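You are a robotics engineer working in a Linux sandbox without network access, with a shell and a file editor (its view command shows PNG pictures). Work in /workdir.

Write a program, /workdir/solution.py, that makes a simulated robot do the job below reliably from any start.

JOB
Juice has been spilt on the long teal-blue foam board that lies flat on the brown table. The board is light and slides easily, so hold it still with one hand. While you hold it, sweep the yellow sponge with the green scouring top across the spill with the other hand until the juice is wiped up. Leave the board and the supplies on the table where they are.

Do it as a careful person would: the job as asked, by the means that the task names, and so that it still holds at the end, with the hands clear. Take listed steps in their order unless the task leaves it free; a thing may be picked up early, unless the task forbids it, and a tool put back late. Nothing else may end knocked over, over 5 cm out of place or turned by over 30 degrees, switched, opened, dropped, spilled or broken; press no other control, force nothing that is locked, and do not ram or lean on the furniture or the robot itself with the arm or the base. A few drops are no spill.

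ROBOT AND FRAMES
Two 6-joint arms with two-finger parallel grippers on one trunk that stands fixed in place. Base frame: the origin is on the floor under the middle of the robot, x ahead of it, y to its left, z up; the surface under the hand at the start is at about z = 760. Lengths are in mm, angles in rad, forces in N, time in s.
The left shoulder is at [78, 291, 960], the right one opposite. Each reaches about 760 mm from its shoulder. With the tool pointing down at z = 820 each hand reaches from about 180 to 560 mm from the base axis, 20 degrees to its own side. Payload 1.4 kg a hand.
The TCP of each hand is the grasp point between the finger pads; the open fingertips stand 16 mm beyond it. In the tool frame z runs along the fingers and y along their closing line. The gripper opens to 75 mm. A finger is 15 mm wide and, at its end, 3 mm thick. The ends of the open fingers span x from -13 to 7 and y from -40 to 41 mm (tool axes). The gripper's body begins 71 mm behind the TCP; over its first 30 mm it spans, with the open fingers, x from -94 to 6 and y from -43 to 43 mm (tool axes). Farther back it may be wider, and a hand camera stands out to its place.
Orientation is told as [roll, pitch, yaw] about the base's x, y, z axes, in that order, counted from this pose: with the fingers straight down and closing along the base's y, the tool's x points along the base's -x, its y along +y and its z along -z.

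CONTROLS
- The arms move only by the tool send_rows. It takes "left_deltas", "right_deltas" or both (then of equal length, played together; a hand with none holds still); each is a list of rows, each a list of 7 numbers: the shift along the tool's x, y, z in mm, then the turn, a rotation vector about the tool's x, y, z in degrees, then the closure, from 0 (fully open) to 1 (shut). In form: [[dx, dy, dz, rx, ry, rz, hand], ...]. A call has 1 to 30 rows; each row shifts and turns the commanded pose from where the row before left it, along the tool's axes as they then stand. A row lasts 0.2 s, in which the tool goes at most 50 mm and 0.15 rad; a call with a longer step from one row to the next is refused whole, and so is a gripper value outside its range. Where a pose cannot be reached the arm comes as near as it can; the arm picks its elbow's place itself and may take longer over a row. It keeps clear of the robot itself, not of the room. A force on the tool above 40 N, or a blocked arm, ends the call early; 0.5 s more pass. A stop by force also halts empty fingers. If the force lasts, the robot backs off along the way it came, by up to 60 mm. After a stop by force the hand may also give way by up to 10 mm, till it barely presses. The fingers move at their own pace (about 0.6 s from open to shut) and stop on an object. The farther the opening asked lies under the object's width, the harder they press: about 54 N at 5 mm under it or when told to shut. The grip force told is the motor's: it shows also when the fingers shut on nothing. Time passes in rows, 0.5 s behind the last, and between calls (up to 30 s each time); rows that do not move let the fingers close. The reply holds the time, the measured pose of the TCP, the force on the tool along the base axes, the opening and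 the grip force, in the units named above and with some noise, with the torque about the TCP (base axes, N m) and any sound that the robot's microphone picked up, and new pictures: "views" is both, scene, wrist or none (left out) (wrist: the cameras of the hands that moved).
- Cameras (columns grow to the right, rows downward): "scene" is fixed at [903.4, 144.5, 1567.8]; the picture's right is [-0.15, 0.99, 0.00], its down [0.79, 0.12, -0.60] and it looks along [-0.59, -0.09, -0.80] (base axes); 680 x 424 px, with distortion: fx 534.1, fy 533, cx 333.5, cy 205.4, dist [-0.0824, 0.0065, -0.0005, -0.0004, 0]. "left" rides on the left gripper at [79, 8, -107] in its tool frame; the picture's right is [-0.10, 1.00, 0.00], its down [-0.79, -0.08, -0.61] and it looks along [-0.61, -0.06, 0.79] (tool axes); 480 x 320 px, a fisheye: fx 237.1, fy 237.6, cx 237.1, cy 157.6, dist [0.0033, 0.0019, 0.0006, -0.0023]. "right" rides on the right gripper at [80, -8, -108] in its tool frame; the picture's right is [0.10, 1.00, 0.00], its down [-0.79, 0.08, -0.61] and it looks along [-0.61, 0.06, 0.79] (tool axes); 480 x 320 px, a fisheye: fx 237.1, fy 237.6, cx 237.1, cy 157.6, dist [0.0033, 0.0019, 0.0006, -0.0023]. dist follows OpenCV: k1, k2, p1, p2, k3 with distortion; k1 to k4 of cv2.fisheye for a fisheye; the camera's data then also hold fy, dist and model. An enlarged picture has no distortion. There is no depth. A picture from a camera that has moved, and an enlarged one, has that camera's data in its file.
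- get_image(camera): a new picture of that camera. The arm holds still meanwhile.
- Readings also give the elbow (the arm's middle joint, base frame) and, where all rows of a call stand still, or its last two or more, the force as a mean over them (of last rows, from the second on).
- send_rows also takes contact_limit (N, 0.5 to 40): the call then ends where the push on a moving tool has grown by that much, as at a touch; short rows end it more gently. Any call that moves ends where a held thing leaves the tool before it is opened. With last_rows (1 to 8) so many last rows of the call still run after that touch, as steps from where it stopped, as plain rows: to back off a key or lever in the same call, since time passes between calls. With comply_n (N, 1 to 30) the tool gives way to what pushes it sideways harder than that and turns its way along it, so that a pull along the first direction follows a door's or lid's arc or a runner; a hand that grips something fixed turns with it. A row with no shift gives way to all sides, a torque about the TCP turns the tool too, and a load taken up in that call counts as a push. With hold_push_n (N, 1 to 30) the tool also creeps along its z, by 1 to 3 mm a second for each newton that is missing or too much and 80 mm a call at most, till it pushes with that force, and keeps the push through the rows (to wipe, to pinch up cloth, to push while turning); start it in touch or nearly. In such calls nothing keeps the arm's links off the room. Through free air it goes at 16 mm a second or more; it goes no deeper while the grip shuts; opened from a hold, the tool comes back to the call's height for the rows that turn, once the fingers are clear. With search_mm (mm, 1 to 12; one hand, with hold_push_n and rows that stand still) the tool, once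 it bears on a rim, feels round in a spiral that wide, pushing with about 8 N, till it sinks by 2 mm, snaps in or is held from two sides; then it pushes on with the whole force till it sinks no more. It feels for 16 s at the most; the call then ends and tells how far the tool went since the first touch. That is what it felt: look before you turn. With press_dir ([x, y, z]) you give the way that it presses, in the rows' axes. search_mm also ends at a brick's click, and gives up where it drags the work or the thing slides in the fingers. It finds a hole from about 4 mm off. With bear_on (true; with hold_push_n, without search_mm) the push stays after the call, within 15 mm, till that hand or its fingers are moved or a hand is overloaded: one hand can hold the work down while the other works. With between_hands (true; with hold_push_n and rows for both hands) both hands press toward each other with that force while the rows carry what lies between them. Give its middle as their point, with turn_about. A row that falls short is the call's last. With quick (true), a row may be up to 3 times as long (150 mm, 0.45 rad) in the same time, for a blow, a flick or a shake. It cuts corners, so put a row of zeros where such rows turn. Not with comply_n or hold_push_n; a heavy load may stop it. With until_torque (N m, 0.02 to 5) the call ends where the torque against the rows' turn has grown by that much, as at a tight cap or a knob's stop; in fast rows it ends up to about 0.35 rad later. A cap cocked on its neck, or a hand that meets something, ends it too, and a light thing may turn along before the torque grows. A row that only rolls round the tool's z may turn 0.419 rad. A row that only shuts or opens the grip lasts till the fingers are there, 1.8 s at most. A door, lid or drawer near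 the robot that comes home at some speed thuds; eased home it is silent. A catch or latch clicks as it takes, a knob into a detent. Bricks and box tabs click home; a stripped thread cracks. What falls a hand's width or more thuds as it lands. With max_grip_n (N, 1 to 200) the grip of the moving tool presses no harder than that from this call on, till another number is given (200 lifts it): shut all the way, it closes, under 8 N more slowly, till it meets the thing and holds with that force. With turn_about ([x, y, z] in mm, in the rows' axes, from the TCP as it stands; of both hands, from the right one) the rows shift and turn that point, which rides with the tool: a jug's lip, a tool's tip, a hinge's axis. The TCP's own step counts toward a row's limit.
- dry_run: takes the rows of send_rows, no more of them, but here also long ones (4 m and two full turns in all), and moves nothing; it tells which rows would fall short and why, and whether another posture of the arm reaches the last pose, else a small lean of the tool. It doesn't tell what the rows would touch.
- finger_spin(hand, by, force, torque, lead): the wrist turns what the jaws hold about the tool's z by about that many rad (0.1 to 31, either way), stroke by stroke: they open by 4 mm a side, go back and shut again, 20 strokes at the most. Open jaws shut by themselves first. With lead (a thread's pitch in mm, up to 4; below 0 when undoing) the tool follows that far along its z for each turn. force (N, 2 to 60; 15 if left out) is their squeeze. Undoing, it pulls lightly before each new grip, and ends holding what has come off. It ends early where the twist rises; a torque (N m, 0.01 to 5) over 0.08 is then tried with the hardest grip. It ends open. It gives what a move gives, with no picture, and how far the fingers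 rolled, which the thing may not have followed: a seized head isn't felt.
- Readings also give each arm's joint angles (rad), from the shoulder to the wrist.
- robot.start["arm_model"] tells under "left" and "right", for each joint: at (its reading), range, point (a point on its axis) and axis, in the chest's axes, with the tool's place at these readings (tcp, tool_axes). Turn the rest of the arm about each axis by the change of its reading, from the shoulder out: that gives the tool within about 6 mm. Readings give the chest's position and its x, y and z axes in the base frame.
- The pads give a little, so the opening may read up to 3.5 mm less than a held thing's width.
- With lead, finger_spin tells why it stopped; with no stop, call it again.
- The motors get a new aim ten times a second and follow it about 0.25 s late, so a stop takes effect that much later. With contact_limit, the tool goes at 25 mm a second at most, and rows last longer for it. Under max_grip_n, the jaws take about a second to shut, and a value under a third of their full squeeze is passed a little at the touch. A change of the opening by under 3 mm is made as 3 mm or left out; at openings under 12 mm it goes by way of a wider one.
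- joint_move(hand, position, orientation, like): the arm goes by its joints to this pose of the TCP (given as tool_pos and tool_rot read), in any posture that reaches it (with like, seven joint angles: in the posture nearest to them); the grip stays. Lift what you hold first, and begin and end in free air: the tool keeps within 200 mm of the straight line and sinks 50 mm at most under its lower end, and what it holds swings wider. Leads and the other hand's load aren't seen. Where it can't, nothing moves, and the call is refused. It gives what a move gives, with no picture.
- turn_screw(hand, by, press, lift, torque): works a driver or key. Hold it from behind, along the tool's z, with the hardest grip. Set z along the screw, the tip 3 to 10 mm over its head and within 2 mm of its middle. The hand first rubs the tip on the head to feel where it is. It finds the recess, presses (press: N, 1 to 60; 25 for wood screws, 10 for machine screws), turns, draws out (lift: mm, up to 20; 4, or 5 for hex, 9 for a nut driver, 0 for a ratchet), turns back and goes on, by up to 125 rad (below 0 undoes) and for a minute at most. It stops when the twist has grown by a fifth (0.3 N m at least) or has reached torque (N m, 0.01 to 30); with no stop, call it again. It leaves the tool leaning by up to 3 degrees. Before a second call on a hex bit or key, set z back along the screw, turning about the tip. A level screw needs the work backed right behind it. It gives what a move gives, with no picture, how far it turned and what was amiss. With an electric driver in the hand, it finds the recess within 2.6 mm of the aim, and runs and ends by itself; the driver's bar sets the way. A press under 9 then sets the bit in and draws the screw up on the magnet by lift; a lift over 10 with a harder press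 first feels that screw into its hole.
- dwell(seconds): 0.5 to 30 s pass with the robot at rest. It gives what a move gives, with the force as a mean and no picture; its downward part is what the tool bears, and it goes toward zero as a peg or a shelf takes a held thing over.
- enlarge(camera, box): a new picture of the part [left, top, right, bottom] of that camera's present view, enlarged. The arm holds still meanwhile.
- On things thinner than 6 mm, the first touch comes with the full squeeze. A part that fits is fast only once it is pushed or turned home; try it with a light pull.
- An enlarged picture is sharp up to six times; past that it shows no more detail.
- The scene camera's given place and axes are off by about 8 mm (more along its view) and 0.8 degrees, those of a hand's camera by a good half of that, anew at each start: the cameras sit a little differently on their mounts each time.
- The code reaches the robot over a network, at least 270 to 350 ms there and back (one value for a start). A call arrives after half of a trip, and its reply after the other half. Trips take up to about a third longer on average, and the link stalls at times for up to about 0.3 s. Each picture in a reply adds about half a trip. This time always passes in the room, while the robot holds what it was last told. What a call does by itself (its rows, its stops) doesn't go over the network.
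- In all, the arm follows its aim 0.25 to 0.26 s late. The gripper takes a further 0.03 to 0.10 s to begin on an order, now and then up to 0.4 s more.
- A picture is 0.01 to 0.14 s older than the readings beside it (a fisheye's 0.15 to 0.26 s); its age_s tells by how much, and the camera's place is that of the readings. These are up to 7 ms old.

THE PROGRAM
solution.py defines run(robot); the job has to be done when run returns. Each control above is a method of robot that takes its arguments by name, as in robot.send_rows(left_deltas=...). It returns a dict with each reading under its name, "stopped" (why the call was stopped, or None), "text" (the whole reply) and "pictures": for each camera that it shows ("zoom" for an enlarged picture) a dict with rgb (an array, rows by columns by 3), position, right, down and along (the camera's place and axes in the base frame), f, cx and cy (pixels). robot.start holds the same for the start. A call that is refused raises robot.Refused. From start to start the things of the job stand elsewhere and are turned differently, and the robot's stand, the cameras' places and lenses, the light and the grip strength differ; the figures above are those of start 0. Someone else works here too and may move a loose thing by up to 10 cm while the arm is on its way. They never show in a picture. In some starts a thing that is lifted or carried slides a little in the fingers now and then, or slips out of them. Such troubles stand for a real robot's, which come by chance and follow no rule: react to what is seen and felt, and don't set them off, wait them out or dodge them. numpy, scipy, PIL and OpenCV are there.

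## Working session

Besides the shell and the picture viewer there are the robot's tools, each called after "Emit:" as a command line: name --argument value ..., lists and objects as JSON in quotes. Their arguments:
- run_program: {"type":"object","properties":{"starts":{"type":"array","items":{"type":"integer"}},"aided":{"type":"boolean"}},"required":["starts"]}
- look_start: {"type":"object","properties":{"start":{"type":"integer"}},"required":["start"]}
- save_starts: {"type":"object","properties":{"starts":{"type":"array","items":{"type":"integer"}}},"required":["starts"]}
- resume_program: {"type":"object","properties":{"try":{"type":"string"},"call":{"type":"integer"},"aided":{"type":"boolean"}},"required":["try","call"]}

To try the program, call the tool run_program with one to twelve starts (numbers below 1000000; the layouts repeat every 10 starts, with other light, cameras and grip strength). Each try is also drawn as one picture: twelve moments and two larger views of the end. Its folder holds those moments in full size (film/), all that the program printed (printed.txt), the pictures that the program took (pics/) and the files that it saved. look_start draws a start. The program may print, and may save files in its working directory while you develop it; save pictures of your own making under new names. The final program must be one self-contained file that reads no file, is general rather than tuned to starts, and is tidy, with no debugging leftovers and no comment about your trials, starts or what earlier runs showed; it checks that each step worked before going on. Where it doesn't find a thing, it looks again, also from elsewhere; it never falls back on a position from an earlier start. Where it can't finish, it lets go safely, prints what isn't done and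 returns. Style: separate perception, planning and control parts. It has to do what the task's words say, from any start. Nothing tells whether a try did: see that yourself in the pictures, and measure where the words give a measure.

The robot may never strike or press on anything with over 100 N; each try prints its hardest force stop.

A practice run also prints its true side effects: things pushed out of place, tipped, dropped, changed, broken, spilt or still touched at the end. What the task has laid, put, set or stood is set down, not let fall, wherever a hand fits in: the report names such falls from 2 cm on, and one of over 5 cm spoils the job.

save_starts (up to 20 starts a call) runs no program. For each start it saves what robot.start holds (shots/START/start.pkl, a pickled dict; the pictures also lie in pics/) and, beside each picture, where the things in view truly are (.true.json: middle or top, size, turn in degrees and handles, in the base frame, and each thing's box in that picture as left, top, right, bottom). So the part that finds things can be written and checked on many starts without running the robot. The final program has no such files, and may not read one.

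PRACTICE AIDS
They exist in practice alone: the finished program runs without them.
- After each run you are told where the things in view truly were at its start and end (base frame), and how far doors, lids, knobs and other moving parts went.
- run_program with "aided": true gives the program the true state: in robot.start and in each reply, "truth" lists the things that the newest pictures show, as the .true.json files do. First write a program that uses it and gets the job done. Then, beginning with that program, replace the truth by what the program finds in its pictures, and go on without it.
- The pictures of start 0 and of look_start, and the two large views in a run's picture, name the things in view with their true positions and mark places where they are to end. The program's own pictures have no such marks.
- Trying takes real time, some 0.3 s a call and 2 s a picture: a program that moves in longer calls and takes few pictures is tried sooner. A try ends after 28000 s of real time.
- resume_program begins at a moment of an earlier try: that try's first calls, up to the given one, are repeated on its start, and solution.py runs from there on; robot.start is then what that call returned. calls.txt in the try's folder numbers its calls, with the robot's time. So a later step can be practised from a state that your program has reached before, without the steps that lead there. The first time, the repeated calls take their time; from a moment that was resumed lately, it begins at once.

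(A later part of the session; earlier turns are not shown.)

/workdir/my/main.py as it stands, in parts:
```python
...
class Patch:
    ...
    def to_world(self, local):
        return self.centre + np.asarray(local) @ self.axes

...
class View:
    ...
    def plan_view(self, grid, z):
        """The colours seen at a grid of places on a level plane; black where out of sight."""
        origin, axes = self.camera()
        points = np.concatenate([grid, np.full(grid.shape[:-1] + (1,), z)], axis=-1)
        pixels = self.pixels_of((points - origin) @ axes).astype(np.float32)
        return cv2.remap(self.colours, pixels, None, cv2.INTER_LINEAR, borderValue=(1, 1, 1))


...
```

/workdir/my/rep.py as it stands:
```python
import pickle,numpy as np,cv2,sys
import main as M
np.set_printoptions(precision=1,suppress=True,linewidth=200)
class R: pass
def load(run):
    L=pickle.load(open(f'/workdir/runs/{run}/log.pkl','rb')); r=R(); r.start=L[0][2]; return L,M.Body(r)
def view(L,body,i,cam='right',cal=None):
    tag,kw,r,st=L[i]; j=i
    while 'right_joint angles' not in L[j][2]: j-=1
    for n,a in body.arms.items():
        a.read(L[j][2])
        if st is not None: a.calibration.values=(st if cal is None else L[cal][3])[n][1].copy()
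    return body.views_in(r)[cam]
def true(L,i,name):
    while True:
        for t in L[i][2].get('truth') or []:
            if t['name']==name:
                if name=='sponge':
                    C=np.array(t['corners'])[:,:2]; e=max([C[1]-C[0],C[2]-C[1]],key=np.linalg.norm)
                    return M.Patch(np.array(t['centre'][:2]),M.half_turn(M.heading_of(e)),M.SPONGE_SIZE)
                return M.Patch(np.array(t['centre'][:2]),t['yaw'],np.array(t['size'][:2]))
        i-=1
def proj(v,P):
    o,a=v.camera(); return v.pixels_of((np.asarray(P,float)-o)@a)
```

```bash
cd /workdir; sed -n 325,560p my/main.py
```

```text
            continue
        level = tealness / np.median(tealness[blob])
        pixels = outline(blobs(grown(blob, 5) & (level > 0.5), 1)[0])
        pixels = pixels[((pixels > 3) & (pixels < np.array(level.shape[::-1]) - 4)).all(axis=1)]
        at = pixels[:, 1], pixels[:, 0]
        slope = np.column_stack([g[at] for g in np.gradient(level)[::-1]])
        sharpness = (slope ** 2).sum(axis=1) + 1e-9
        exact = pixels + np.clip(slope * ((0.5 - level[at]) / sharpness)[:, None], -1.5, 1.5)
        exact = exact[sharpness > 0.1 ** 2]
        if len(exact) > 100:
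            return view.rays(exact[::max(1, len(exact) // 120)])
    return None


def fingertip_shift(view):
    """How far the camera sits to the side of its given place, by the open fingertips against the board."""
    tcp, tool, _, _ = view.calibration.kinematics.forward(view.joints)
    tips = (tcp[0] + np.array([[5.0, -38.0, 14.5], [5.0, 38.0, 14.5]]) @ tool[0].T - view.origin) @ view.axes
    misses = []
    for column, row in view.pixels_of(tips):
        left, top = int(column) - 22, int(row) - 22
        window = view.colours[top:top + 45, left:left + 45]
        teal = is_teal(window)
        if teal[:6].mean() < 0.95:
            return None
        fingers = blobs(window[..., 2] < 0.55 * np.median(window[teal][:, 2]), 40)
        if not fingers or not fingers[0][-1].any():
            return None
        rows, columns = np.nonzero(fingers[0])
        misses.append(left + columns[rows <= rows.min() + 2].mean() - column)
    if abs(misses[0] - misses[1]) > 10:
        return None
    return -np.mean(misses) / view.focal[0] * np.linalg.norm(tips, axis=1).mean()


def find_board(views):
    """Fit the board's rectangle to its edges in all views, and with it the cameras' calibrations."""
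    edges = [(view, rays) for view in views if (rays := board_edges(view)) is not None]
    if not edges:
        return None
    cameras = list({id(view.calibration): view.calibration for view, _ in edges}.values())
    earlier = [camera.values for camera in cameras]
    bounds = np.cumsum([5] + [len(camera.spread) for camera in cameras])
    tips = [(view.calibration, shift) for view, _ in edges
            if view.joints is not None and (shift := fingertip_shift(view)) is not None]

    def apply(x):
        for camera, part in zip(cameras, np.split(x, bounds)[1:]):
            camera.values = part * camera.spread
        return Patch(x[:2] * 10, x[2], x[3:5] * 10)

    def edge_misses(board):
        cast = [view.cast(rays, BOARD_Z) for view, rays in edges]
        return np.concatenate([board.outside(places) / pixel for places, pixel in cast])

    def cost(x, tolerance):
        board = apply(x)
        return np.r_[damped(edge_misses(board), tolerance), x[5:], (board.size - BOARD_SIZE) / 2.0,
                     [(camera.values[0] - shift) / 0.7 for camera, shift in tips]]

    guess = Patch.around(np.vstack([view.cast(rays, BOARD_Z)[0] for view, rays in edges]))
    x = np.concatenate([guess.centre / 10, [guess.heading], guess.size / 10]
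                       + [camera.values / camera.spread for camera in cameras])
    for tolerance in (12.0, 4.0, 1.2):
        x = least_squares(cost, x, args=(tolerance,), max_nfev=12, ftol=1e-3).x
    board = apply(x)
    if np.mean(np.abs(edge_misses(board)) < 2.0) < 0.55 or board.size.min() < 100:
        for camera, values in zip(cameras, earlier):
            camera.values = values
        return None
    board.heading %= 180.0
    return board


def board_grid(board, cell=2.0, rim=8.0):
    along, across = (np.arange(rim - half, half - rim, cell) for half in board.size / 2)
    return board.to_world(np.stack(np.meshgrid(along, across), axis=-1))


def find_spill(views, board):
    """The rectangle, square to the board, that holds all juice seen on it; None if there is none."""
    grid = board_grid(board)
    wet = np.zeros(grid.shape[:2], bool)
    for view in views:
        colours = view.plan_view(grid, BOARD_Z)
        teal = is_teal(colours)
        for blob in blobs(opened(is_juice(colours), 3), 12):
            if teal[grown(blob, 15) & ~grown(blob, 9)].mean() > 0.4:
                wet |= grown(blob, 5)
    if not wet.any():
        return None
    local = board.to_local(grid[wet])
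    low, high = local.min(axis=0), local.max(axis=0)
    return Patch(board.to_world((low + high) / 2), board.heading, high - low)


def fit_scourer(view, rays, guess):
    """The green layer whose silhouette suits these sight lines best, its slant, and the share of lines it suits."""
    origin, axes = view.camera()

    def misses(x):
        turn = Rotation.from_euler("ZYX", x[3:], degrees=True).as_matrix()
        eye, lines = (origin - x[:3]) @ turn, rays @ axes.T @ turn
        steepness = np.maximum(-lines[:, 2], 0.02)
        reach = (eye[2] + np.linspace(0.0, SCOURER_THICKNESS, 4)[:, None]) / steepness
        beyond = np.abs(eye[:2] + lines[:, :2] * reach[..., None]) - SPONGE_SIZE / 2 + SPONGE_CORNER
        outside = np.linalg.norm(np.maximum(beyond, 0), axis=-1) + np.minimum(beyond.max(axis=-1), 0) - SPONGE_CORNER
        return (outside * view.focal[0] * np.sqrt(steepness) / reach).min(axis=0) + 0.5

    def cost(x, tolerance):
        return np.r_[damped(misses(x), tolerance), (x[2] - guess.top) / 4.0, x[4:] / 2.0]

    x = np.r_[guess.centre, guess.top, guess.heading, 0.0, 0.0]
    for tolerance in (6.0, 1.5):
        x = least_squares(cost, x, args=(tolerance,), max_nfev=25).x
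    return Sponge(x[:2], half_turn(x[3]), SPONGE_SIZE, x[2]), np.hypot(*x[4:]), np.mean(np.abs(misses(x)) < 3.0)


def find_sponge(view, board, expected=None):
    """The green top, next to yellow, that is most like the sponge's, and whether it shows whole and lies flat."""
    yellow = opened(is_yellow(view.colours), 2)
    found = []
    for blob in blobs(opened(is_green(view.colours), 3), 60):
        pixels = outline(blob)
        rays = view.rays(pixels[::max(1, len(pixels) // 100)])
        places, _ = view.cast(rays, TABLE_Z + SPONGE_HEIGHT)
        rough = Patch.around(places)
        if not (grown(blob, 11) & yellow).any() or not within_reach(rough.centre):
            continue
        guesses = [Sponge(rough.centre, rough.heading, SPONGE_SIZE, surface_z(board, rough.centre) + SPONGE_HEIGHT)]
        if expected is not None and expected.outside(rough.centre) < 30:
            guesses.append(replace(expected, top=guesses[0].top))
        for guess in guesses:
            sponge, slant, share = fit_scourer(view, rays, guess)
            filled = cv2.contourArea(view.cast(rays, sponge.top)[0].astype(np.float32)) / SPONGE_SIZE.prod()
            if 0.15 < filled < 1.8:
                whole = share > 0.8 and filled > 0.85 and slant < 10 and abs(sponge.top - guess.top) < 15
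                found.append((whole + share * min(filled, 1.0), sponge, whole))
    return max(found, key=lambda item: item[0])[1:] if found else (None, False)


class Ground:
    """A map of the distance from each place on the table to the nearest thing that stands on it."""

    CELL = 4.0
    CORNER = np.array([100.0, -700.0])

    def __init__(self, views, board, hold):
        steps = np.meshgrid(np.arange(200), np.arange(350), indexing="ij")
        grid = self.CORNER + self.CELL * np.stack(steps, axis=-1)
        near_edge = board.centre[0] - board.size[1] / 2
        free = (board.outside(grid) < 12) | (grid[..., 0] < near_edge + 20)
        for view in views:
            colours = view.plan_view(grid, TABLE_Z)
            green = opened(is_green(colours), 3)
            free |= opened(is_table(colours), 3) | grown(green, 3) | (is_yellow(colours) & grown(green, 21))
        taken = opened(~free, 5) | (np.linalg.norm(grid - hold[:2], axis=-1) < 85)
        self.distance = self.CELL * (cv2.distanceTransform((~taken).astype(np.uint8), cv2.DIST_L2, 5)
                                     - cv2.distanceTransform(taken.astype(np.uint8), cv2.DIST_L2, 5))

    def room_at(self, places):
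        cells = np.round((places[..., :2] - self.CORNER) / self.CELL).astype(int)
        cells = np.clip(cells, 0, np.array(self.distance.shape) - 1)
        return self.distance[cells[..., 0], cells[..., 1]]


# ----------------------------------------------------------------------------- planning

TIP_CLEARANCE = 9.0    # fingertips over the sponge's bottom in the grip
HOVER = 70.0           # back along the fingers from the grip
CARRY_LIFT = 22.0      # low, so that a sponge that slips out has no fall to speak of
PRESS_DEPTH = 22.0     # the soft arm turns this into a push of a few newtons
STROKE_COUNT = 6

# Balls that enclose the open hand and its camera: x, y, z in the tool's axes, and radius.
HAND_BALLS = np.array(
    [[x, side * y, z, radius] for side in (-1, 1) for x, y, z, radius in
     [(-3, 39, 8, 9), (-8, 44, -20, 13), (-8, 53, -58, 16), (-45, 54, -72, 16), (-78, 54, -72, 16), (88, 8, -118, 20)]]
    + [[-44, 0, -95, 50], [-44, 0, -130, 42]], float)


@dataclass
class Plan:
    """One trip of the sponge: where it is taken, how the hand stands to wipe, where it is left."""
    take: np.ndarray
    wipe_heading: float
    leave: np.ndarray


def clearances(kinematics, ground, poses):
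    """For each pose, the room between the arm and the things on the table; -inf if out of reach."""
    joints, reached = kinematics.inverse(poses)
    tcp, axes, points, _ = kinematics.forward(joints)
    balls = tcp[:, None] + HAND_BALLS[:, :3] @ axes.transpose(0, 2, 1)
    wrist = points[:, [kinematics.WRIST_PITCH, kinematics.WRIST_YAW]]
    room = np.minimum((ground.room_at(balls) - HAND_BALLS[:, 3]).min(axis=1), ground.room_at(wrist).min(axis=1) - 45)
    behind_tips = HAND_BALLS[:, 2] < -30
    high_enough = (balls[..., 2] - HAND_BALLS[:, 3])[:, behind_tips].min(axis=1) > BOARD_Z + 18
    return np.where(reached & high_enough, room, -np.inf)


def grip_pose(sponge, board, heading, tilt, roll):
    """The pose that holds the sponge by its long sides, the fingertips just clear of its bottom."""
    z = surface_z(board, sponge.centre) + tip_drop(make_pose(sponge.centre, 0.0, heading, tilt)) + TIP_CLEARANCE
    return make_pose(sponge.centre, z, heading, tilt, roll)


def best_grip(kinematics, ground, sponge, board, flip, tilt):
    """The roomiest grip of the sponge from this end with this tilt, and its merit."""
    heading = (sponge.heading + flip + 180.0) % 360.0 - 180.0
    poses = np.array([grip_pose(sponge, board, heading, tilt, roll) for roll in (0, -5, 5, -10, 10)])
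    if abs(heading) > 150:
        return poses[0], -np.inf
    stages = np.vstack([poses, [backed_off(pose, HOVER) for pose in poses]])
    room = clearances(kinematics, ground, stages).reshape(2, -1).min(axis=0)
    merit = np.minimum(room, 25.0) - 0.5 * np.abs(poses[:, 5]) - 0.02 * abs(heading)
    return poses[merit.argmax()], merit.max()


def stroke_places(spill, board, side):
    """Where the sponge's middle goes: from beside the spill to and fro along the board, lane by lane."""
    middle = board.to_local(spill.centre)
    lanes = max(2, int(np.ceil(spill.size[1] / 35)))
    offsets = ((np.arange(lanes) + 0.5) / lanes - 0.5) * spill.size[1]
    offsets = np.resize(offsets, max(STROKE_COUNT, 2 * lanes) // 2)
    reach = spill.size[0] / 2 + 22
    local = [[side * (reach + 25), offsets[0]]]
    for offset in offsets:
        local += [[side * reach, offset], [-side * reach, offset], [side * reach, offset]]
    inner = board.size / 2 - 35
    return board.to_world(np.clip(middle + np.array(local), -inner, inner))


def best_wipe_heading(kinematics, ground, places, tilt):
    """The heading, as near to the arm's own as it can be, that reaches all strokes; and its merit."""
    along_arm = heading_of(places.mean(axis=0) - kinematics.points[0, :2])
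```

```bash
cd /workdir; sed -n 560,740p my/main.py; ls runs; ls runs/007* ; nproc
```

```text
    along_arm = heading_of(places.mean(axis=0) - kinematics.points[0, :2])
    swings = np.array([0.0, -12.0, 12.0, -25.0, 25.0, -40.0, 40.0])
    poses = [make_pose(place, BOARD_Z + 25, along_arm + swing, tilt) for swing in swings for place in places]
    room = clearances(kinematics, ground, np.array(poses)).reshape(len(swings), -1).min(axis=1)
    merit = np.minimum(room, 15.0) - 0.1 * np.abs(swings)
    return along_arm + swings[merit.argmax()], merit.max()


def plan_trip(kinematics, ground, board, sponge, home, strokes):
    """The sponge keeps its angle in the fingers, so one tilt has to suit taking, wiping and leaving."""
    best, best_merit = None, -np.inf
    for tilt in (0, 10, 18, 24, 30, 34, 38, 42):
        heading, wipe_merit = (0.0, 0.0) if strokes is None else best_wipe_heading(kinematics, ground, strokes, tilt)
        for flip in (0.0, 180.0):
            take, take_merit = best_grip(kinematics, ground, sponge, board, flip, tilt)
            leave, leave_merit = ((take, take_merit) if home is None
                                  else best_grip(kinematics, ground, home, board, flip, tilt))
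            merit = min(take_merit, leave_merit) + wipe_merit - 0.15 * abs(tilt - 30)
            if merit > best_merit:
                best, best_merit = Plan(take, heading, leave), merit
    return best


def gateway(ground, pose, towards):
    """The pose moved out into the open, where the hand has room to turn."""
    places = pose[:2] + np.array([r * direction(h) for r in (0, 50, 100, 140) for h in range(0, 360, 15)])
    way = np.linalg.norm(places - pose[:2], axis=1) + np.linalg.norm(places - towards[:2], axis=1)
    return np.r_[places[(np.minimum(ground.room_at(places), 175) - 0.3 * way).argmax()], pose[2:]]


def hold_pose(board, spill, side):
    """Both fingertips on the board's middle line, clear of the strokes, on the holding hand's side."""
    along = board.to_local(spill.centre)[0] + side * (spill.size[0] / 2 + 205)
    place = board.to_world([np.clip(along, 60 - board.size[0] / 2, board.size[0] / 2 - 60), 0.0])
    pose = make_pose(place, 0.0, 0.0, 0.0)
    return raised(pose, BOARD_Z + tip_drop(pose))


def board_look_pose(kinematics, place):
    """A steep, close view of this place on the board, between the open fingers."""
    heading = heading_of(place - kinematics.points[0, :2])
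    return make_pose(place - 115 * direction(heading), BOARD_Z + 140, heading, 0.0)


def table_look_pose(place, side):
    """A view from high over the open middle of the table, with this place clear of the fingers."""
    heading = heading_of(place - [150.0, side * 100.0])
    spot = place - 165 * direction(heading)
    return make_pose([np.clip(spot[0], 270, 480), spot[1]], TABLE_Z + 255, heading, 25.0)


# ------------------------------------------------------------------------------ control

class Arm:
    """Turns poses into rows, allowing for the arm's calibration and its joints' friction."""

    FRICTION = np.array([0.004, 0.013, 0.009, 0.005, 0.004, 0.004])  # rad that each joint trails by

    def __init__(self, name, start):
        self.name = name
        self.side = 1.0 if name == "left" else -1.0
        self.kinematics = Kinematics(start["arm_model"][name], np.array(start["chest position"]))
        self.calibration = Calibration(self.kinematics)
        self.closure = OPEN
        self.lead = np.zeros(6)
        self.read(start)
        self.anchor()

    def read(self, reply):
        self.joints = np.array(reply[f"{self.name}_joint angles"])[self.kinematics.moving]
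        self.gap = reply[f"{self.name}_finger_gap"]
        self.pressing = bool(reply.get(f"{self.name}_still pressing with"))

    def measured(self):
        tcp, axes, _, _ = self.kinematics.forward(self.joints + self.calibration.joint_offsets)
        heading, roll, pitch = Rotation.from_matrix(axes[0] @ FINGERS_DOWN).as_euler("ZXY", degrees=True)
        return np.r_[tcp[0], heading, -pitch, roll]

    def anchor(self):
        """Reckon the next move from where the arm has really come to rest."""
        self.pose, self.aim = self.measured(), self.joints
        tcp, axes, _, _ = self.kinematics.forward(self.joints + self.lead)
        self.command = tcp[0], axes[0]

    def rows_through(self, poses, step=30.0):
        """Rows that take the tool through the poses, at most step mm in each."""
        path = []
        for pose in poses:
            path.extend(interpolate(self.pose, pose, step))
            self.pose = pose
        commands = []
        for aim in self.kinematics.inverse(np.array(path))[0] - self.calibration.joint_offsets:
            self.lead = np.clip(self.lead + 2 * (aim - self.aim), -self.FRICTION, self.FRICTION)
            self.aim = aim
            commands.append(aim + self.lead)
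        rows = []
        for tcp, axes in zip(*self.kinematics.forward(commands)[:2]):
            shift = self.command[1].T @ (tcp - self.command[0])
            turn = Rotation.from_matrix(self.command[1].T @ axes).as_rotvec(degrees=True)
            parts = int(np.ceil(max(1.0, np.linalg.norm(shift) / 48, np.linalg.norm(turn) / 8.4)))
            for _ in range(parts):
                rows.append([*(shift / parts).tolist(), *(turn / parts).tolist(), self.closure])
                shift = turn_matrix(np.radians(turn / parts)).T @ shift
            self.command = tcp, axes
        return rows

    def rows_up_to(self, z):
        """Rows that lift the tool straight up to this height, if it is lower."""
        return self.rows_through([raised(self.pose, z - self.pose[2])], 20) if self.pose[2] < z else []

    def rows_still(self, count, closure=None):
        if closure is not None:
            self.closure = closure
        return [[0.0] * 6 + [self.closure] for _ in range(count)]


class Body:
    """Both arms and the cameras, behind the robot's calls."""

    MAX_ROWS = 30

    def __init__(self, robot):
        self.robot = robot
        self.arms = {name: Arm(name, robot.start) for name in ("left", "right")}
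        self.scene = Calibration()

    def views_in(self, reply):
        return {name: View(picture, self.arms[name].calibration, self.arms[name].joints)
                if name in self.arms else View(picture, self.scene)
                for name, picture in reply["pictures"].items()}

    def take_in(self, reply):
        for arm in self.arms.values():
            arm.read(reply)
        return self.views_in(reply)

    def picture(self, camera):
        return self.views_in(self.robot.get_image(camera=camera))[camera]

    def play(self, moves, views=None, **options):
        """Play each arm's rows together and return the views taken at the end."""
        length = max(map(len, moves.values())) + (2 if views else 0)
        moves = {arm: rows + arm.rows_still(length - len(rows)) for arm, rows in moves.items()}
        seen = {}
        for first in range(0, length, self.MAX_ROWS):
            call = {f"{arm.name}_deltas": rows[first:first + self.MAX_ROWS] for arm, rows in moves.items()}
            if views and first + self.MAX_ROWS >= length:
                call["views"] = views
            try:
                reply = self.robot.send_rows(**call, **options)
                seen, trouble = self.take_in(reply), reply["stopped"]
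            except self.robot.Refused as refusal:
                seen, trouble = {}, f"a move was refused: {refusal}"
            if trouble:
                for arm in moves:
                    arm.anchor()
                raise Mishap(trouble)
        return seen

    def attempt(self, moves):
        """Play rows that get a hand clear; a stop is told but ends nothing else."""
        try:
            self.play(moves)
        except Mishap as mishap:
            print(f"While getting clear: {mishap}")


class Job:
    """The steps of the job, each checked before the next."""

    HOLD_FORCE = 15.0
    GRIP_FORCE = 14.0
    ATTEMPTS = 8

    def __init__(self, robot):
        self.body = Body(robot)
        self.start_views = list(self.body.views_in(robot.start).values())
        self.wiper, self.holder = self.body.arms["right"], self.body.arms["left"]
        self.board = self.hold = self.ground = self.plan = None
        self.board_views, self.table_views = [], []
        self.spill = None         # the juice that is still to be wiped
002_start0
003_start2
004_start2
005_start0
005_start1
006_start0
007_start0
007_start1
007_start3
007_start5
007_start6
007_start9
runs/007_start0:
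calls.txt
film
film.png
log.pkl
pics
printed.txt
solution.py
trace.txt

runs/007_start1:
calls.txt
film
film.png
log.pkl
pics
printed.txt
solution.py
trace.txt

runs/007_start3:
calls.txt
film
film.png
log.pkl
pics
printed.txt
solution.py
trace.txt

runs/007_start5:
calls.txt
film
film.png
log.pkl
pics
printed.txt
solution.py
trace.txt

runs/007_start6:
calls.txt
film
film.png
log.pkl
pics
printed.txt
solution.py
trace.txt

runs/007_start9:
calls.txt
film
film.png
log.pkl
pics
printed.txt
solution.py
trace.txt
2
```

View /workdir/runs/007_start9/film.png

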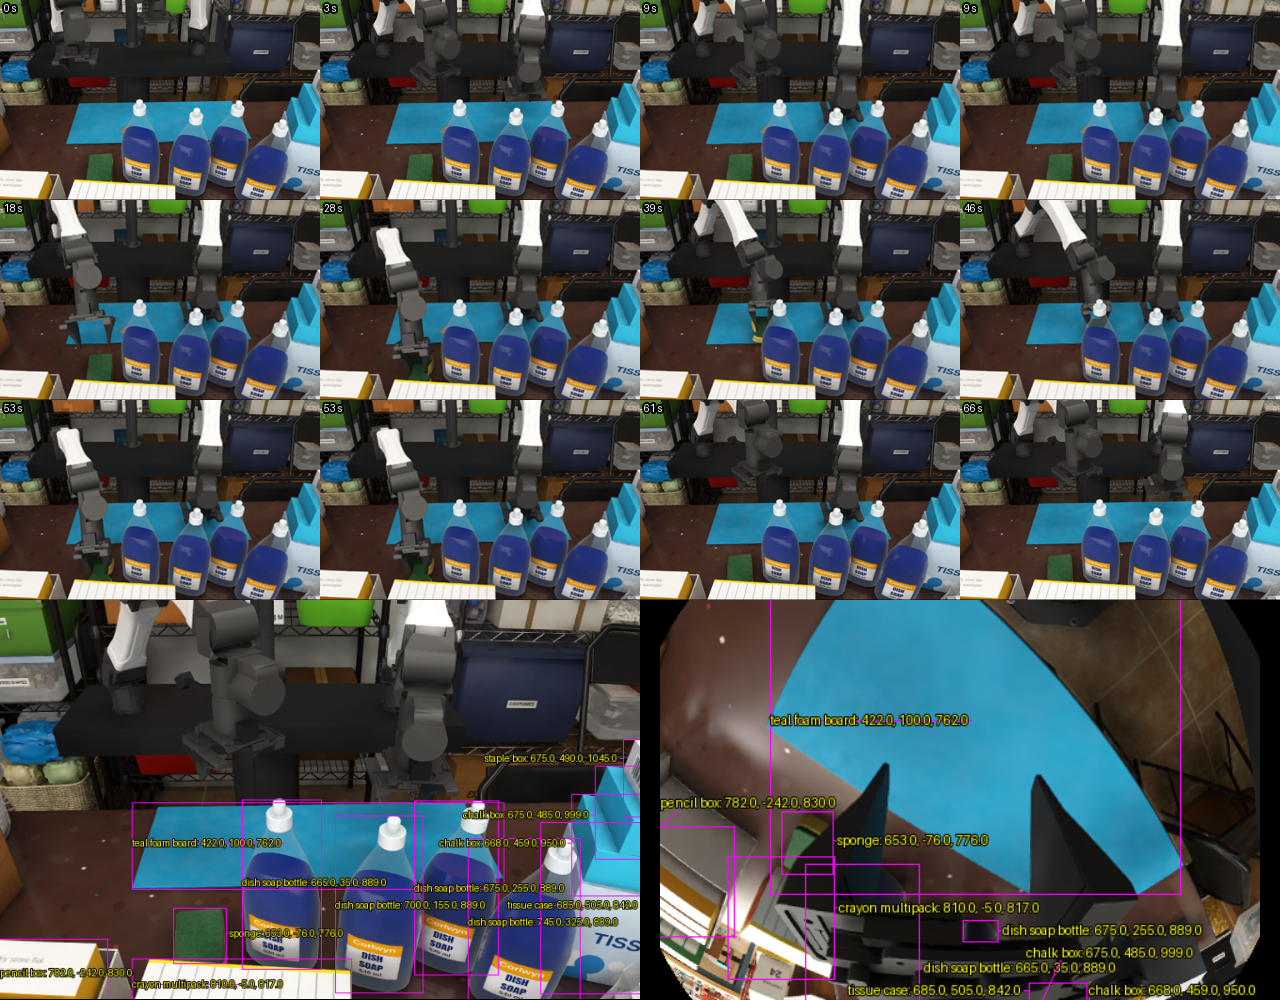

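```bash
cd /workdir; cat runs/007_start9/trace.txt | cut -c1-260; cat runs/007_start9/printed.txt; cat runs/007_start3/trace.txt | cut -c1-260
```

```text
      fingertip_shift (0.0s) -> None
      fingertip_shift (0.0s) -> 1.5784279974284228
      find_board (0.3s) -> Patch(centre=([425.9,  95.4]), heading=np.float64(89.96573343799412), size=([598.4, 219.2]))
      find_sponge (0.0s) -> (Patch(centre=([650.6, -79.5]), heading=np.float64(2.1874543855396666), size=([90., 60.])), np.True_)
      find_sponge (0.0s) -> (Patch(centre=([657.7, -80.7]), heading=np.float64(2.2958304961297955), size=([90., 60.])), np.True_)
      find_sponge (0.1s) -> (Patch(centre=([663.7, -80.7]), heading=np.float64(0.44235328160949905), size=([90., 60.])), np.True_)
      find_spill (0.0s) -> Patch(centre=([480.4,  -3.9]), heading=np.float64(89.96573343799412), size=([56., 42.]))
  1    3.5 survey                       l n11 goal[426.  229.2 871.    0.    0.    0. ] meas[428.9 229.3 868.9  -0.1   0.5   0.2] F[ 0.6 -0.4  0.9] gap 75.0 gf 0.1 hold None 
  1    3.5 survey                       r n11 goal[386.4 -70.1 905.   35.2   0.    0. ] meas[385.5 -69.6 905.1  35.2  -0.1  -0. ] F[-4.7 -4.  -1. ] gap 75.0 gf 0.0 hold None 
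      fingertip_shift (0.0s) -> -2.99202060889486
      fingertip_shift (0.0s) -> 1.6769864239656302
      find_board (0.3s) -> Patch(centre=([425.7,  96.7]), heading=np.float64(89.68017755936138), size=([599. , 219.2]))
      find_spill (0.0s) -> Patch(centre=([478.8,  -1.1]), heading=np.float64(89.68017755936138), size=([56., 44.]))
  2    7.0 hold_board                   l n 9 goal[426.5 232.2 777.    0.    0.    0. ] meas[421.9 232.7 784.3  -0.2  -0.5  -0. ] F[-0.2 -0.2  5.2] gap 75.0 gf 0.1 hold None 
  3    9.4 hold_board                   l n 8 goal[426.5 232.2 777.    0.    0.    0. ] meas[422.1 232.3 782.3  -0.2  -0.6  -0.4] F[-1.8  0.7 15.8] gap 75.0 gf 0.1 hold 15 
      find_spill (0.0s) -> Patch(centre=([478.8,  -1.1]), heading=np.float64(89.68017755936138), size=([68., 56.]))
  5   12.7 take_sponge/look_for_sponge  r n 9 goal[ 480.   -86.3 1015.     2.3   25.     0. ] meas[ 481.4  -86.4 1015.1    2.2   25.2    0.4] F[-6.2 -3.2 -2.3] gap 75.0 gf 0.0 hold 15 
      fingertip_shift (0.0s) -> -2.99202060889486
      fingertip_shift (0.0s) -> 1.6769864239656302
      fingertip_shift (0.0s) -> None
      find_board (0.5s) -> Patch(centre=([421.1,  94.5]), heading=np.float64(89.07424193234392), size=([599.6, 219.7]))
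      find_sponge (0.1s) -> (Patch(centre=([647.8, -90.2]), heading=np.float64(1.7601724739855058), size=([90., 60.])), np.True_)
      plan_trip (0.2s) -> Plan(take=([647.8, -90.2, 786.2,   1.8,  34. ,   5. ]), wipe_heading=np.float64(8.171717784027642), leave=([647.8, -90.2, 786.2,   1.8,  34. ,   5. ]))
      gateway (0.0s) -> [ 608.9 -236.5  894.     1.8   34.     5. ]
  6   17.9 take_sponge                  r n17 goal[608.9 -96.5 844.    1.8  34.    5. ] meas[606.7 -95.5 843.3   2.   33.9   4.9] F[-6.4 -3.  -0.6] gap 75.0 gf 0.0 hold 15 
      find_sponge (0.1s) -> (Patch(centre=([657.2, -83. ]), heading=np.float64(1.2950386856376639), size=([90., 60.])), np.True_)
  7   21.3 take_sponge/close_on         r n11 goal[657.2 -83.  768.5   1.3  34.    5. ] meas[658.  -82.4 782.    1.4  34.8   5.1] F[0.5 0.4 4.9] gap 75.0 gf 0.0 hold 15 
  8   22.8 take_sponge/close_on         r n 3 goal[657.2 -83.  787.7   1.3  34.    5. ] meas[658.  -83.6 797.2   1.3  35.    5.2] F[-2.  -0.5  1.1] gap 75.0 gf 0.0 hold 15 
  9   27.7 take_sponge/close_on         r n 3 goal[657.2 -83.  787.7   1.3  34.    5. ] meas[658.3 -84.8 792.4   1.7  35.    5.2] F[ 0.4  1.5 -0.1] gap 34.5 gf 8.6 hold 15 
      gateway (0.0s) -> [392.  -50.4 809.7   8.2  34.    0. ]
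 10   31.9 wipe                         r n17 goal[488.6 -76.3 809.7   8.2  34.    0. ] meas[487.9 -78.7 808.2   7.9  33.7  -0.6] F[-5.8 -3.2  1.1] gap 33.3 gf 8.0 hold 15 
 11   38.9 wipe                         r n30 goal[489.  -51.3 770.7   8.2  34.    0. ] meas[487.9 -23.  789.8   6.3  38.1  -0.7] F[-2.8 -6.5  5.2] gap 33.3 gf 9.9 hold 15 
 12   45.8 wipe                         r n30 goal[489.  -51.3 770.7   8.2  34.    0. ] meas[504.9  19.  791.7   8.2  38.7   2.7] F[4.3 5.2 1.9] gap 33.3 gf 9.5 hold 15 
 13   47.8 wipe                         r n 5 goal[489.  -51.3 770.7   8.2  34.    0. ] meas[503.  -30.1 791.6   9.3  38.4   3.8] F[3.1 5.1 2.7] gap 33.3 gf 9.4 hold 15 
      gateway (0.0s) -> [392.4 -25.4 809.7   8.2  34.    0. ]
 14   53.3 return_sponge                r n23 goal[657.2 -83.  782.7   1.3  34.    5. ] meas[660.9 -83.3 791.    1.6  35.7   5.1] F[-5.1 -1.9  2.8] gap 33.3 gf 8.6 hold 15 
 15   56.8 return_sponge                r n12 goal[618.1 -88.9 845.5   1.3  34.    5. ] meas[617.  -89.6 841.1   1.3  33.2   4.6] F[13.2  4.6 -0.9] gap 75.0 gf 0.0 hold 15 
      find_sponge (0.1s) -> (Patch(centre=([659.9, -81.8]), heading=np.float64(4.336696629860398), size=([90., 60.])), np.True_)
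      gateway (0.0s) -> [ 618.1 -228.9  885.5    1.3   34.     5. ]
 16   61.4 inspect                      r n17 goal[385.2 -67.9 905.   35.5   0.    0. ] meas[383.2 -66.6 904.7  35.9  -0.2   0.1] F[-2.7 -1.8 -0.3] gap 75.0 gf 0.1 hold 15 
      fingertip_shift (0.0s) -> -3.1076002597619152
      find_board (0.1s) -> Patch(centre=([426.6,  96.8]), heading=np.float64(89.43645126421043), size=([600. , 219.7]))
      find_spill (0.0s) -> None
 19   65.3 clear_hands/lift_hands       l n 7 goal[421.3 231.1 905.   -0.8  -0.7  -0.5] meas[419.6 230.5 875.5  -0.6  -0.8  -0.4] F[-0.5  0.2 -1.6] gap 75.0 gf 0.1 hold None 
 19   65.3 clear_hands/lift_hands       r n 7 goal[385.1 -66.4 905.4  36.    0.4  -0.4] meas[385.1 -66.4 905.4  36.    0.4  -0.4] F[-1.1 -2.7 -0.1] gap 75.0 gf 0.1 hold None 
The juice is wiped up and the sponge is back in its place.
      fingertip_shift (0.0s) -> None
      fingertip_shift (0.0s) -> 0.671013751750502
      find_board (0.3s) -> Patch(centre=([370.7, 154.8]), heading=np.float64(90.68828525651715), size=([599. , 219.9]))
      find_sponge (0.0s) -> (Patch(centre=([ 526. , -224.9]), heading=np.float64(-55.186934976291624), size=([90., 60.])), np.True_)
      find_sponge (0.1s) -> (Patch(centre=([ 532.2, -223.1]), heading=np.float64(-52.408747664303604), size=([90., 60.])), np.True_)
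      find_sponge (0.1s) -> (Patch(centre=([ 529.5, -229.1]), heading=np.float64(-56.01768974829879), size=([90., 60.])), np.True_)
      find_spill (0.0s) -> Patch(centre=([425.9,  54. ]), heading=np.float64(90.68828525651715), size=([60., 44.]))
  1    3.7 survey                       l n12 goal[369.1 288.3 871.    0.    0.    0. ] meas[369.6 290.9 869.2  -0.   -0.4   0.2] F[-3.8 -0.3  0. ] gap 75.0 gf 0.0 hold None 
  1    3.7 survey                       r n12 goal[343.2 -25.9 905.   44.    0.    0. ] meas[344.3 -25.4 904.3  43.9  -0.   -0. ] F[-3.8 -3.4  0.5] gap 75.0 gf 0.0 hold None 
      fingertip_shift (0.0s) -> -2.093106253444184
      fingertip_shift (0.0s) -> 0.07036560157515112
      find_board (0.3s) -> Patch(centre=([368.9, 159.2]), heading=np.float64(90.54778501738559), size=([598.7, 220.3]))
      find_spill (0.0s) -> Patch(centre=([423. ,  61.4]), heading=np.float64(90.54778501738559), size=([58., 46.]))
  2    7.2 hold_board                   l n 9 goal[367.6 294.9 777.    0.    0.    0. ] meas[366.4 292.7 780.1  -0.   -0.1  -0. ] F[-0.1 -0.8  3. ] gap 75.0 gf 0.1 hold None 
  3    9.6 hold_board                   l n 8 goal[367.6 294.9 777.    0.    0.    0. ] meas[366.5 292.5 778.   -0.   -0.2   0.2] F[-0.3 -1.9 16.2] gap 74.9 gf 0.0 hold 15 
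      find_spill (0.0s) -> Patch(centre=([422. ,  62.4]), heading=np.float64(90.54778501738559), size=([72., 56.]))
  5   13.9 take_sponge/look_for_sponge  r n14 goal[ 369.4 -172.9 1015.   -18.4   25.     0. ] meas[ 366.  -173.  1013.4  -18.2   24.4   -0.1] F[ 0.3  1.4 -2.4] gap 75.0 gf 0.2 hold 15 
      fingertip_shift (0.0s) -> -2.093106253444184
      fingertip_shift (0.0s) -> 0.07036560157515112
      fingertip_shift (0.0s) -> None
      find_board (0.4s) -> Patch(centre=([362.4, 146.1]), heading=np.float64(90.60876170206264), size=([600.1, 220.2]))
      find_sponge (0.1s) -> (Patch(centre=([ 518.6, -236.1]), heading=np.float64(-55.577088656843834), size=([90., 60.])), np.True_)
      plan_trip (0.3s) -> Plan(take=([ 518.6, -236.1,  786.4,  -55.6,   30. ,    0. ]), wipe_heading=np.float64(42.60420444408366), leave=([ 518.6, -236.1,  786.4,  -55.6,   30. ,    0. ]))
      gateway (0.0s) -> [ 523.9 -163.9  897.   -55.6   30.     0. ]
  6   18.4 take_sponge                  r n13 goal[ 498.9 -207.2  847.   -55.6   30.     0. ] meas[ 502.5 -209.8  850.2  -56.    30.5    0.3] F[ 4.4  3.1 -0.2] gap 75.0 gf 0.0 hold 15 
      find_sponge (0.1s) -> (Patch(centre=([ 511.9, -230.4]), heading=np.float64(-55.610673612895575), size=([90., 60.])), np.True_)
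  7   21.7 take_sponge/close_on         r n11 goal[ 511.9 -230.4  765.4  -55.6   30.     0. ] meas[ 514.8 -233.2  776.2  -55.7   30.6    0.3] F[-4.4 -0.7  6.2] gap 75.0 gf 0.1 hold 15 
  8   23.2 take_sponge/close_on         r n 3 goal[ 511.9 -230.4  785.2  -55.6   30.     0. ] meas[ 514.7 -234.   787.2  -55.7   30.5    0. ] F[-0.3  1.3 -2.7] gap 75.0 gf 0.1 hold 15 
  9   27.9 take_sponge/close_on         r n 3 goal[ 511.9 -230.4  785.2  -55.6   30.     0. ] meas[ 519.2 -232.6  793.1  -55.7   30.7    0.7] F[1.3 0.8 0.3] gap 31.7 gf 8.0 hold 15 
      gateway (0.0s) -> [ 537.7 -133.8  807.2  -55.6   30.     0. ]
 10   33.4 wipe                         r n23 goal[435.3 -14.5 807.2  42.6  30.    0. ] meas[439.4 -16.6 807.7  42.3  30.2  -0.7] F[ 6.6  4.9 -2.5] gap 28.5 gf 8.3 hold 15 
 11   40.3 wipe                         r n30 goal[435.   10.5 768.2  42.6  30.    0. ] meas[442.4  46.2 795.9  41.   35.5  -2.6] F[-2.1 -7.1  5.1] gap 28.9 gf 10.0 hold 15 
 12   47.3 wipe                         r n30 goal[435.   10.5 768.2  42.6  30.    0. ] meas[456.7  83.  796.6  42.4  36.3  -0.1] F[1.7 1.6 4.3] gap 28.7 gf 9.4 hold 15 
 13   49.1 wipe                         r n 5 goal[435.   10.5 768.2  42.6  30.    0. ] meas[455.   37.8 798.3  43.6  38.    1.4] F[2.7 5.1 1.3] gap 28.7 gf 9.3 hold 15 
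      gateway (0.0s) -> [ 537.7 -133.8  807.2  -55.6   30.     0. ]
 14   55.9 return_sponge                r n29 goal[ 511.9 -230.4  780.2  -55.6   30.     0. ] meas[ 518.7 -232.3  792.2  -55.9   30.7    1.2] F[-0.9  0.1  4.1] gap 28.7 gf 9.5 hold 15 
 15   59.5 return_sponge                r n12 goal[ 492.1 -201.5  845.8  -55.6   30.     0. ] meas[ 494.3 -202.9  849.   -55.8   30.2    0.2] F[ 1.5 -0.4 -2.2] gap 74.9 gf 0.1 hold 15 
      find_sponge (0.1s) -> (Patch(centre=([ 514.7, -225.8]), heading=np.float64(-53.24518185843295), size=([90., 60.])), np.True_)
      gateway (0.0s) -> [ 518.  -104.9  885.8  -55.6   30.     0. ]
 16   65.6 inspect                      r n24 goal[341.4 -19.7 905.   44.9   0.    0. ] meas[344.9 -21.8 906.8  44.5   0.1  -0.5] F[-4.  -5.6 -1. ] gap 74.9 gf 0.0 hold 15 
      fingertip_shift (0.0s) -> -2.111882839517304
      find_board (0.2s) -> Patch(centre=([370.4, 165.1]), heading=np.float64(90.45563554702615), size=([599.1, 220. ]))
      find_spill (0.0s) -> None
 19   69.7 clear_hands/lift_hands       l n 7 goal[363.7 285.8 905.   -0.4  -0.3  -0.4] meas[362.8 286.5 884.4  -0.4   0.4  -0.5] F[ 0.3 -0.4 -1.5] gap 75.0 gf 0.0 hold None 
 19   69.7 clear_hands/lift_hands       r n 7 goal[346.  -17.9 907.3  44.1   0.9  -1.1] meas[345.9 -17.8 907.3  44.1   0.9  -1.1] F[-3.6 -4.7 -1.1] gap 74.9 gf 0.1 hold None 
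```

```bash
cd /workdir/my; python3 - <<'E'
import rep,numpy as np,cv2,main as M
for run in ('007_start5','007_start6'):
    L,b=rep.load(run)
    for i,(tag,kw,r,st) in enumerate(L):
        if 'reach' in r.get('text','') or 'short' in r.get('text',''): print(run,i,tag,r['text'][:330].replace('\n',' | '))
L,b=rep.load('007_start3'); print(L[2][2]['text'][:400]); print(L[2][2].keys())
rows=[]
for run in ('007_start1','007_start3','007_start9'):
    L,b=rep.load(run); ims=[]
    B=rep.true(L,0,'teal foam board'); 
    g=B.to_world(np.stack(np.meshgrid(np.arange(-170,-20,.6),np.arange(-110,0,.6)),-1))
    for i,(tag,kw,r,st) in enumerate(L):
        if 'right' in r.get('pictures',{}) and (i<6 or tag=='inspect'):
            im=rep.view(L,b,i).plan_view(g,765).astype(np.uint8).copy(); cv2.putText(im,f'{i} {r.get("clock","")}',(5,15),0,.5,(255,255,255)); ims.append(im)
    rows.append(np.hstack(ims[:5]))
cv2.imwrite('a.png',np.vstack(rows)[...,::-1])
E
```

```text
007_start5 10 wipe clock: 33.3 | left_tool_pos: [369.5, 233.0, 777.6] | left_tool_rot: [0.005, -0.002, 0.01] | left_ft_force: [-2.8, 0.5, 17.8] | left_still pressing with: 15 | left_wrist_torque: [0.21, 0.02, -0.05] | left_finger_gap: 75.0 | left_grip_force: 0.1 | left_joint angles: [0.188, 0.586, 0.0, 1.922, 0.634, 1.576, 0.199] | left_elbow: [222.9, 269.0, 1179.9
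007_start5 11 wipe clock: 34.4 | left_tool_pos: [369.5, 233.0, 777.6] | left_tool_rot: [0.005, -0.002, 0.01] | left_ft_force: [-3.1, -0.1, 16.7] | left_still pressing with: 15 | left_wrist_torque: [0.16, -0.04, -0.03] | left_finger_gap: 75.0 | left_grip_force: 0.0 | left_joint angles: [0.188, 0.586, 0.0, 1.922, 0.634, 1.576, 0.199] | left_elbow: [222.9, 269.0, 1179
007_start5 12 wipe clock: 35.5 | left_tool_pos: [369.5, 233.0, 777.6] | left_tool_rot: [0.005, -0.002, 0.01] | left_ft_force: [-2.7, 0.1, 17.7] | left_still pressing with: 15 | left_wrist_torque: [0.15, -0.08, -0.02] | left_finger_gap: 75.0 | left_grip_force: 0.1 | left_joint angles: [0.188, 0.586, 0.0, 1.922, 0.634, 1.576, 0.199] | left_elbow: [222.9, 269.0, 1179.
007_start6 10 wipe clock: 30.3 | left_tool_pos: [313.0, 356.8, 779.3] | left_tool_rot: [0.033, 0.04, -0.029] | left_ft_force: [-0.6, -1.7, 17.1] | left_still pressing with: 15 | left_wrist_torque: [0.04, -0.14, 0.02] | left_finger_gap: 74.9 | left_grip_force: 0.1 | left_joint angles: [-0.162, 0.445, 0.0, 2.164, 0.564, 1.611, -0.192] | left_elbow: [191.9, 322.0, 119
007_start6 11 wipe clock: 32.3 | left_tool_pos: [313.1, 356.8, 779.2] | left_tool_rot: [0.033, 0.039, -0.028] | left_ft_force: [-1.0, -0.7, 17.6] | left_still pressing with: 15 | left_wrist_torque: [0.04, -0.1, 0.08] | left_finger_gap: 74.9 | left_grip_force: 0.0 | left_joint angles: [-0.162, 0.445, 0.0, 2.164, 0.564, 1.611, -0.192] | left_elbow: [191.9, 322.0, 119
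007_start6 12 wipe clock: 33.4 | left_tool_pos: [313.1, 356.8, 779.2] | left_tool_rot: [0.033, 0.039, -0.029] | left_ft_force: [-2.1, -1.4, 17.2] | left_still pressing with: 15 | left_wrist_torque: [0.05, -0.09, 0.04] | left_finger_gap: 74.9 | left_grip_force: 0.0 | left_joint angles: [-0.162, 0.445, 0.0, 2.164, 0.564, 1.611, -0.192] | left_elbow: [191.9, 322.0, 11
007_start6 14 return_sponge clock: 38.0 | left_tool_pos: [312.9, 356.9, 779.3] | left_tool_rot: [0.033, 0.04, -0.029] | left_ft_force: [-0.3, -0.9, 18.1] | left_still pressing with: 15 | left_wrist_torque: [0.01, -0.17, 0.05] | left_finger_gap: 74.9 | left_grip_force: 0.1 | left_joint angles: [-0.162, 0.445, 0.0, 2.164, 0.565, 1.611, -0.192] | left_elbow: [191.9, 322.0, 119
007_start6 16 return_sponge clock: 42.2 | left_tool_pos: [312.9, 357.0, 779.3] | left_tool_rot: [0.033, 0.04, -0.029] | left_ft_force: [-1.9, -1.0, 17.9] | left_still pressing with: 15 | left_wrist_torque: [0.02, -0.16, 0.07] | left_finger_gap: 74.9 | left_grip_force: 0.0 | left_joint angles: [-0.164, 0.445, 0.0, 2.164, 0.565, 1.611, -0.192] | left_elbow: [191.9, 322.0, 119
007_start6 17 recover clock: 45.3 | left_tool_pos: [312.9, 357.0, 779.3] | left_tool_rot: [0.033, 0.04, -0.029] | left_ft_force: [-2.1, -0.4, 18.0] | left_still pressing with: 15 | left_wrist_torque: [0.02, -0.07, 0.07] | left_finger_gap: 74.9 | left_grip_force: 0.0 | left_joint angles: [-0.164, 0.445, 0.0, 2.164, 0.565, 1.611, -0.192] | left_elbow: [191.9, 322.0, 119
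007_start6 18 take_sponge/look_for_sponge clock: 46.5 | left_tool_pos: [312.9, 357.1, 779.3] | left_tool_rot: [0.033, 0.04, -0.029] | left_ft_force: [-0.9, -1.6, 16.7] | left_still pressing with: 15 | left_wrist_torque: [-0.06, -0.13, 0.09] | left_finger_gap: 74.9 | left_grip_force: 0.0 | left_joint angles: [-0.164, 0.445, 0.0, 2.164, 0.565, 1.611, -0.192] | left_elbow: [191.9, 322.0, 11
007_start6 21 take_sponge clock: 54.4 | left_tool_pos: [313.2, 357.1, 779.2] | left_tool_rot: [0.033, 0.039, -0.029] | left_ft_force: [-1.0, -1.0, 16.4] | left_still pressing with: 15 | left_wrist_torque: [0.07, -0.04, 0.03] | left_finger_gap: 74.9 | left_grip_force: 0.1 | left_joint angles: [-0.164, 0.445, 0.0, 2.164, 0.564, 1.611, -0.192] | left_elbow: [191.9, 322.0, 11
clock: 7.2
left_tool_pos: [372.8, 289.5, 779.9]
left_tool_rot: [-0.002, -0.021, 0.003]
left_ft_force: [-0.1, -0.8, 3.0]
left_wrist_torque: [0.1, 0.04, 0.03]
left_finger_gap: 75.0
left_grip_force: 0.1
left_joint angles: [0.028, 0.555, 0.0, 1.958, 0.606, 1.571, 0.031]
left_elbow: [218.9, 295.0, 1184.1]
right_tool_pos: [351.0, -20.4, 904.0]
right_tool_rot: [-0.026, -0.032, 0.772]
right_ft_force: [-3.
dict_keys(['stopped', 'text', 'clock', 'left_tool_pos', 'left_tool_rot', 'left_ft_force', 'left_wrist_torque', 'left_finger_gap', 'left_grip_force', 'left_joint angles', 'left_elbow', 'right_tool_pos', 'right_tool_rot', 'right_ft_force', 'right_wrist_torque', 'right_finger_gap', 'right_grip_force', 'right_joint angles', 'right_elbow', "left joints allow a turn about the tool's z of", 'chest position', 'chest axes', 'truth', 'pictures'])
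```

View /workdir/my/a.png

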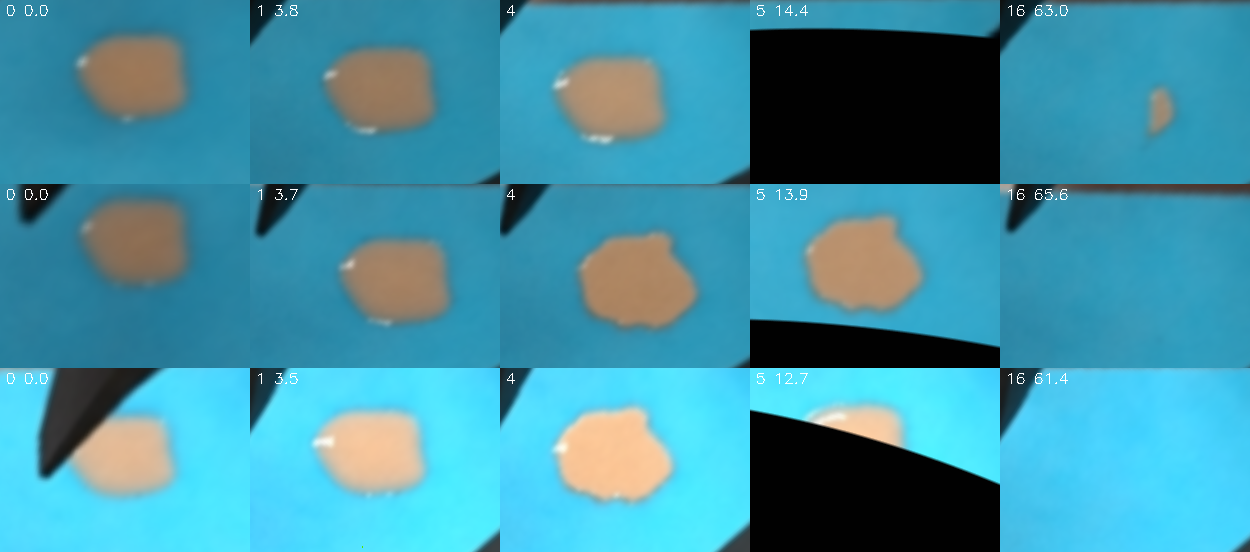

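```bash
cd /workdir/my; python3 - <<'E'
import rep,numpy as np,cv2,main as M
seen=set()
for run in ('007_start5','007_start6','007_start0','007_start1','007_start3'):
    L,b=rep.load(run)
    for i,(tag,kw,r,st) in enumerate(L):
        for line in r.get('text','').split('\n'):
            if not line.startswith(('left_','right_','clock','chest','truth','left joints','right joints')) and len(line)<400 and line[:40] not in seen:
                seen.add(line[:40]); print(run,i,tag,line[:300])
E
python3 -c "import scipy,numpy,cv2;print(scipy.__version__,numpy.__version__,cv2.__version__)"; cat c13.py
```

```text
007_start5 4 hold_board/check_board taken
007_start5 10 wipe right hand out of reach, approached as far as the arm can: row 15 (row 15: the arm would meet the robot's body; short by 20.0 mm and 0.087 rad)
007_start5 43  1.95 times; it has an f, cx and cy of its own
007_start5 44  4.82 times; it has an f, cx and cy of its own
007_start6 38  1.94 times; it has an f, cx and cy of its own
007_start6 39  4.84 times; it has an f, cx and cy of its own
007_start1 18  4.83 times; it has an f, cx and cy of its own
007_start3 17  1.96 times; it has an f, cx and cy of its own
1.16.1 2.3.5 4.12.0
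from rep import *
ims=[]
for s in (1,3,9):
    L,b=load(f'007_start{s}'); row=[]
    for i in (4,16):
        v=view(L,b,i); B=M.find_board([v]+([view(L,b,i,'scene')] if i==16 else [])); 
        g=B.to_world(np.stack(np.meshgrid(np.arange(-220,40,.5),np.arange(-120,20,.5)),-1))
        im=np.clip(v.plan_view(g,765),0,255).astype(np.uint8); row.append(im)
        if i==16 and s==1:
            c=v.plan_view(g,765); m=c[...,0]>.7*c[...,2]; m[:60]=0; m[:,:150]=0; m[:,330:]=0; print(np.median(c[m],0),np.median(c[150:200,200:300].reshape(-1,3),0), B.to_local(g[m]).mean(0))
    ims.append(np.hstack(row))
top=np.vstack(ims)
gs=[]
for s in (0,1,5,6):
    L,b=load(f'007_start{s}'); vs=[view(L,b,1,cal=6),view(L,b,5,cal=6)]; B=true(L,0,'teal foam board')
    G=M.Ground(vs,B,L[3][3]['left'][0]); im=np.clip(vs[1].plan_view(G.CORNER+4*np.stack(np.meshgrid(np.arange(200),np.arange(350),indexing='ij'),-1),760)*1.3,0,255).astype(np.uint8)
    im[G.distance<0]=im[G.distance<0]*.5+[127,0,0]; gs.append(cv2.resize(im[:,:260],None,fx=2,fy=2))
g=np.vstack([np.hstack(gs[:2]),np.hstack(gs[2:])]); g=np.pad(g,((0,top.shape[0]-g.shape[0]),(0,0),(0,0)))
cv2.imwrite('my/a.png',np.hstack([top,g])[...,::-1])
# joint errors vs lead
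E=[]
for s in (0,1,3,9,5,6):
    L,b=load(f'007_start{s}'); a=b.arms['right']
    for i,(tag,kw,r,st) in enumerate(L):
        if 'right_deltas' in kw and kw.get('views') and 'out of reach' not in r['text'] and (s in(0,1,3,9) or i<8):
            a.read(r); pose,cal,cmd=st['right']; aim=a.kinematics.inverse(pose)[0][0]-cal[6:]
            h,ro,p=M.Rotation.from_matrix(cmd[1]@M.FINGERS_DOWN).as_euler('ZXY',degrees=True); qc=a.kinematics.inverse(np.r_[cmd[0],h,-p,ro])[0][0]
            E.append(np.r_[qc-aim,a.joints-aim]*1000)
E=np.array(E)
for j in range(6):
    m=abs(E[:,j])>.9*M.Arm.FRICTION[j]*1000; A=np.c_[np.sign(E[m,j]),np.ones(m.sum())]; c=np.linalg.lstsq(A,E[m,6+j],rcond=None)[0]
    print(j,m.sum(),c,'rest',np.std(E[m,6+j]-A@c).round(1),'all',np.sqrt((E[:,6+j]**2).mean()).round(1))
L,b=load('007_start5'); a=b.arms['right']
for i in (10,13):
    a.read(L[i][2]); t,ax,p,_=a.kinematics.forward(a.joints); print(p[0],t[0]+ax[0]@[88,-8,-118])
```

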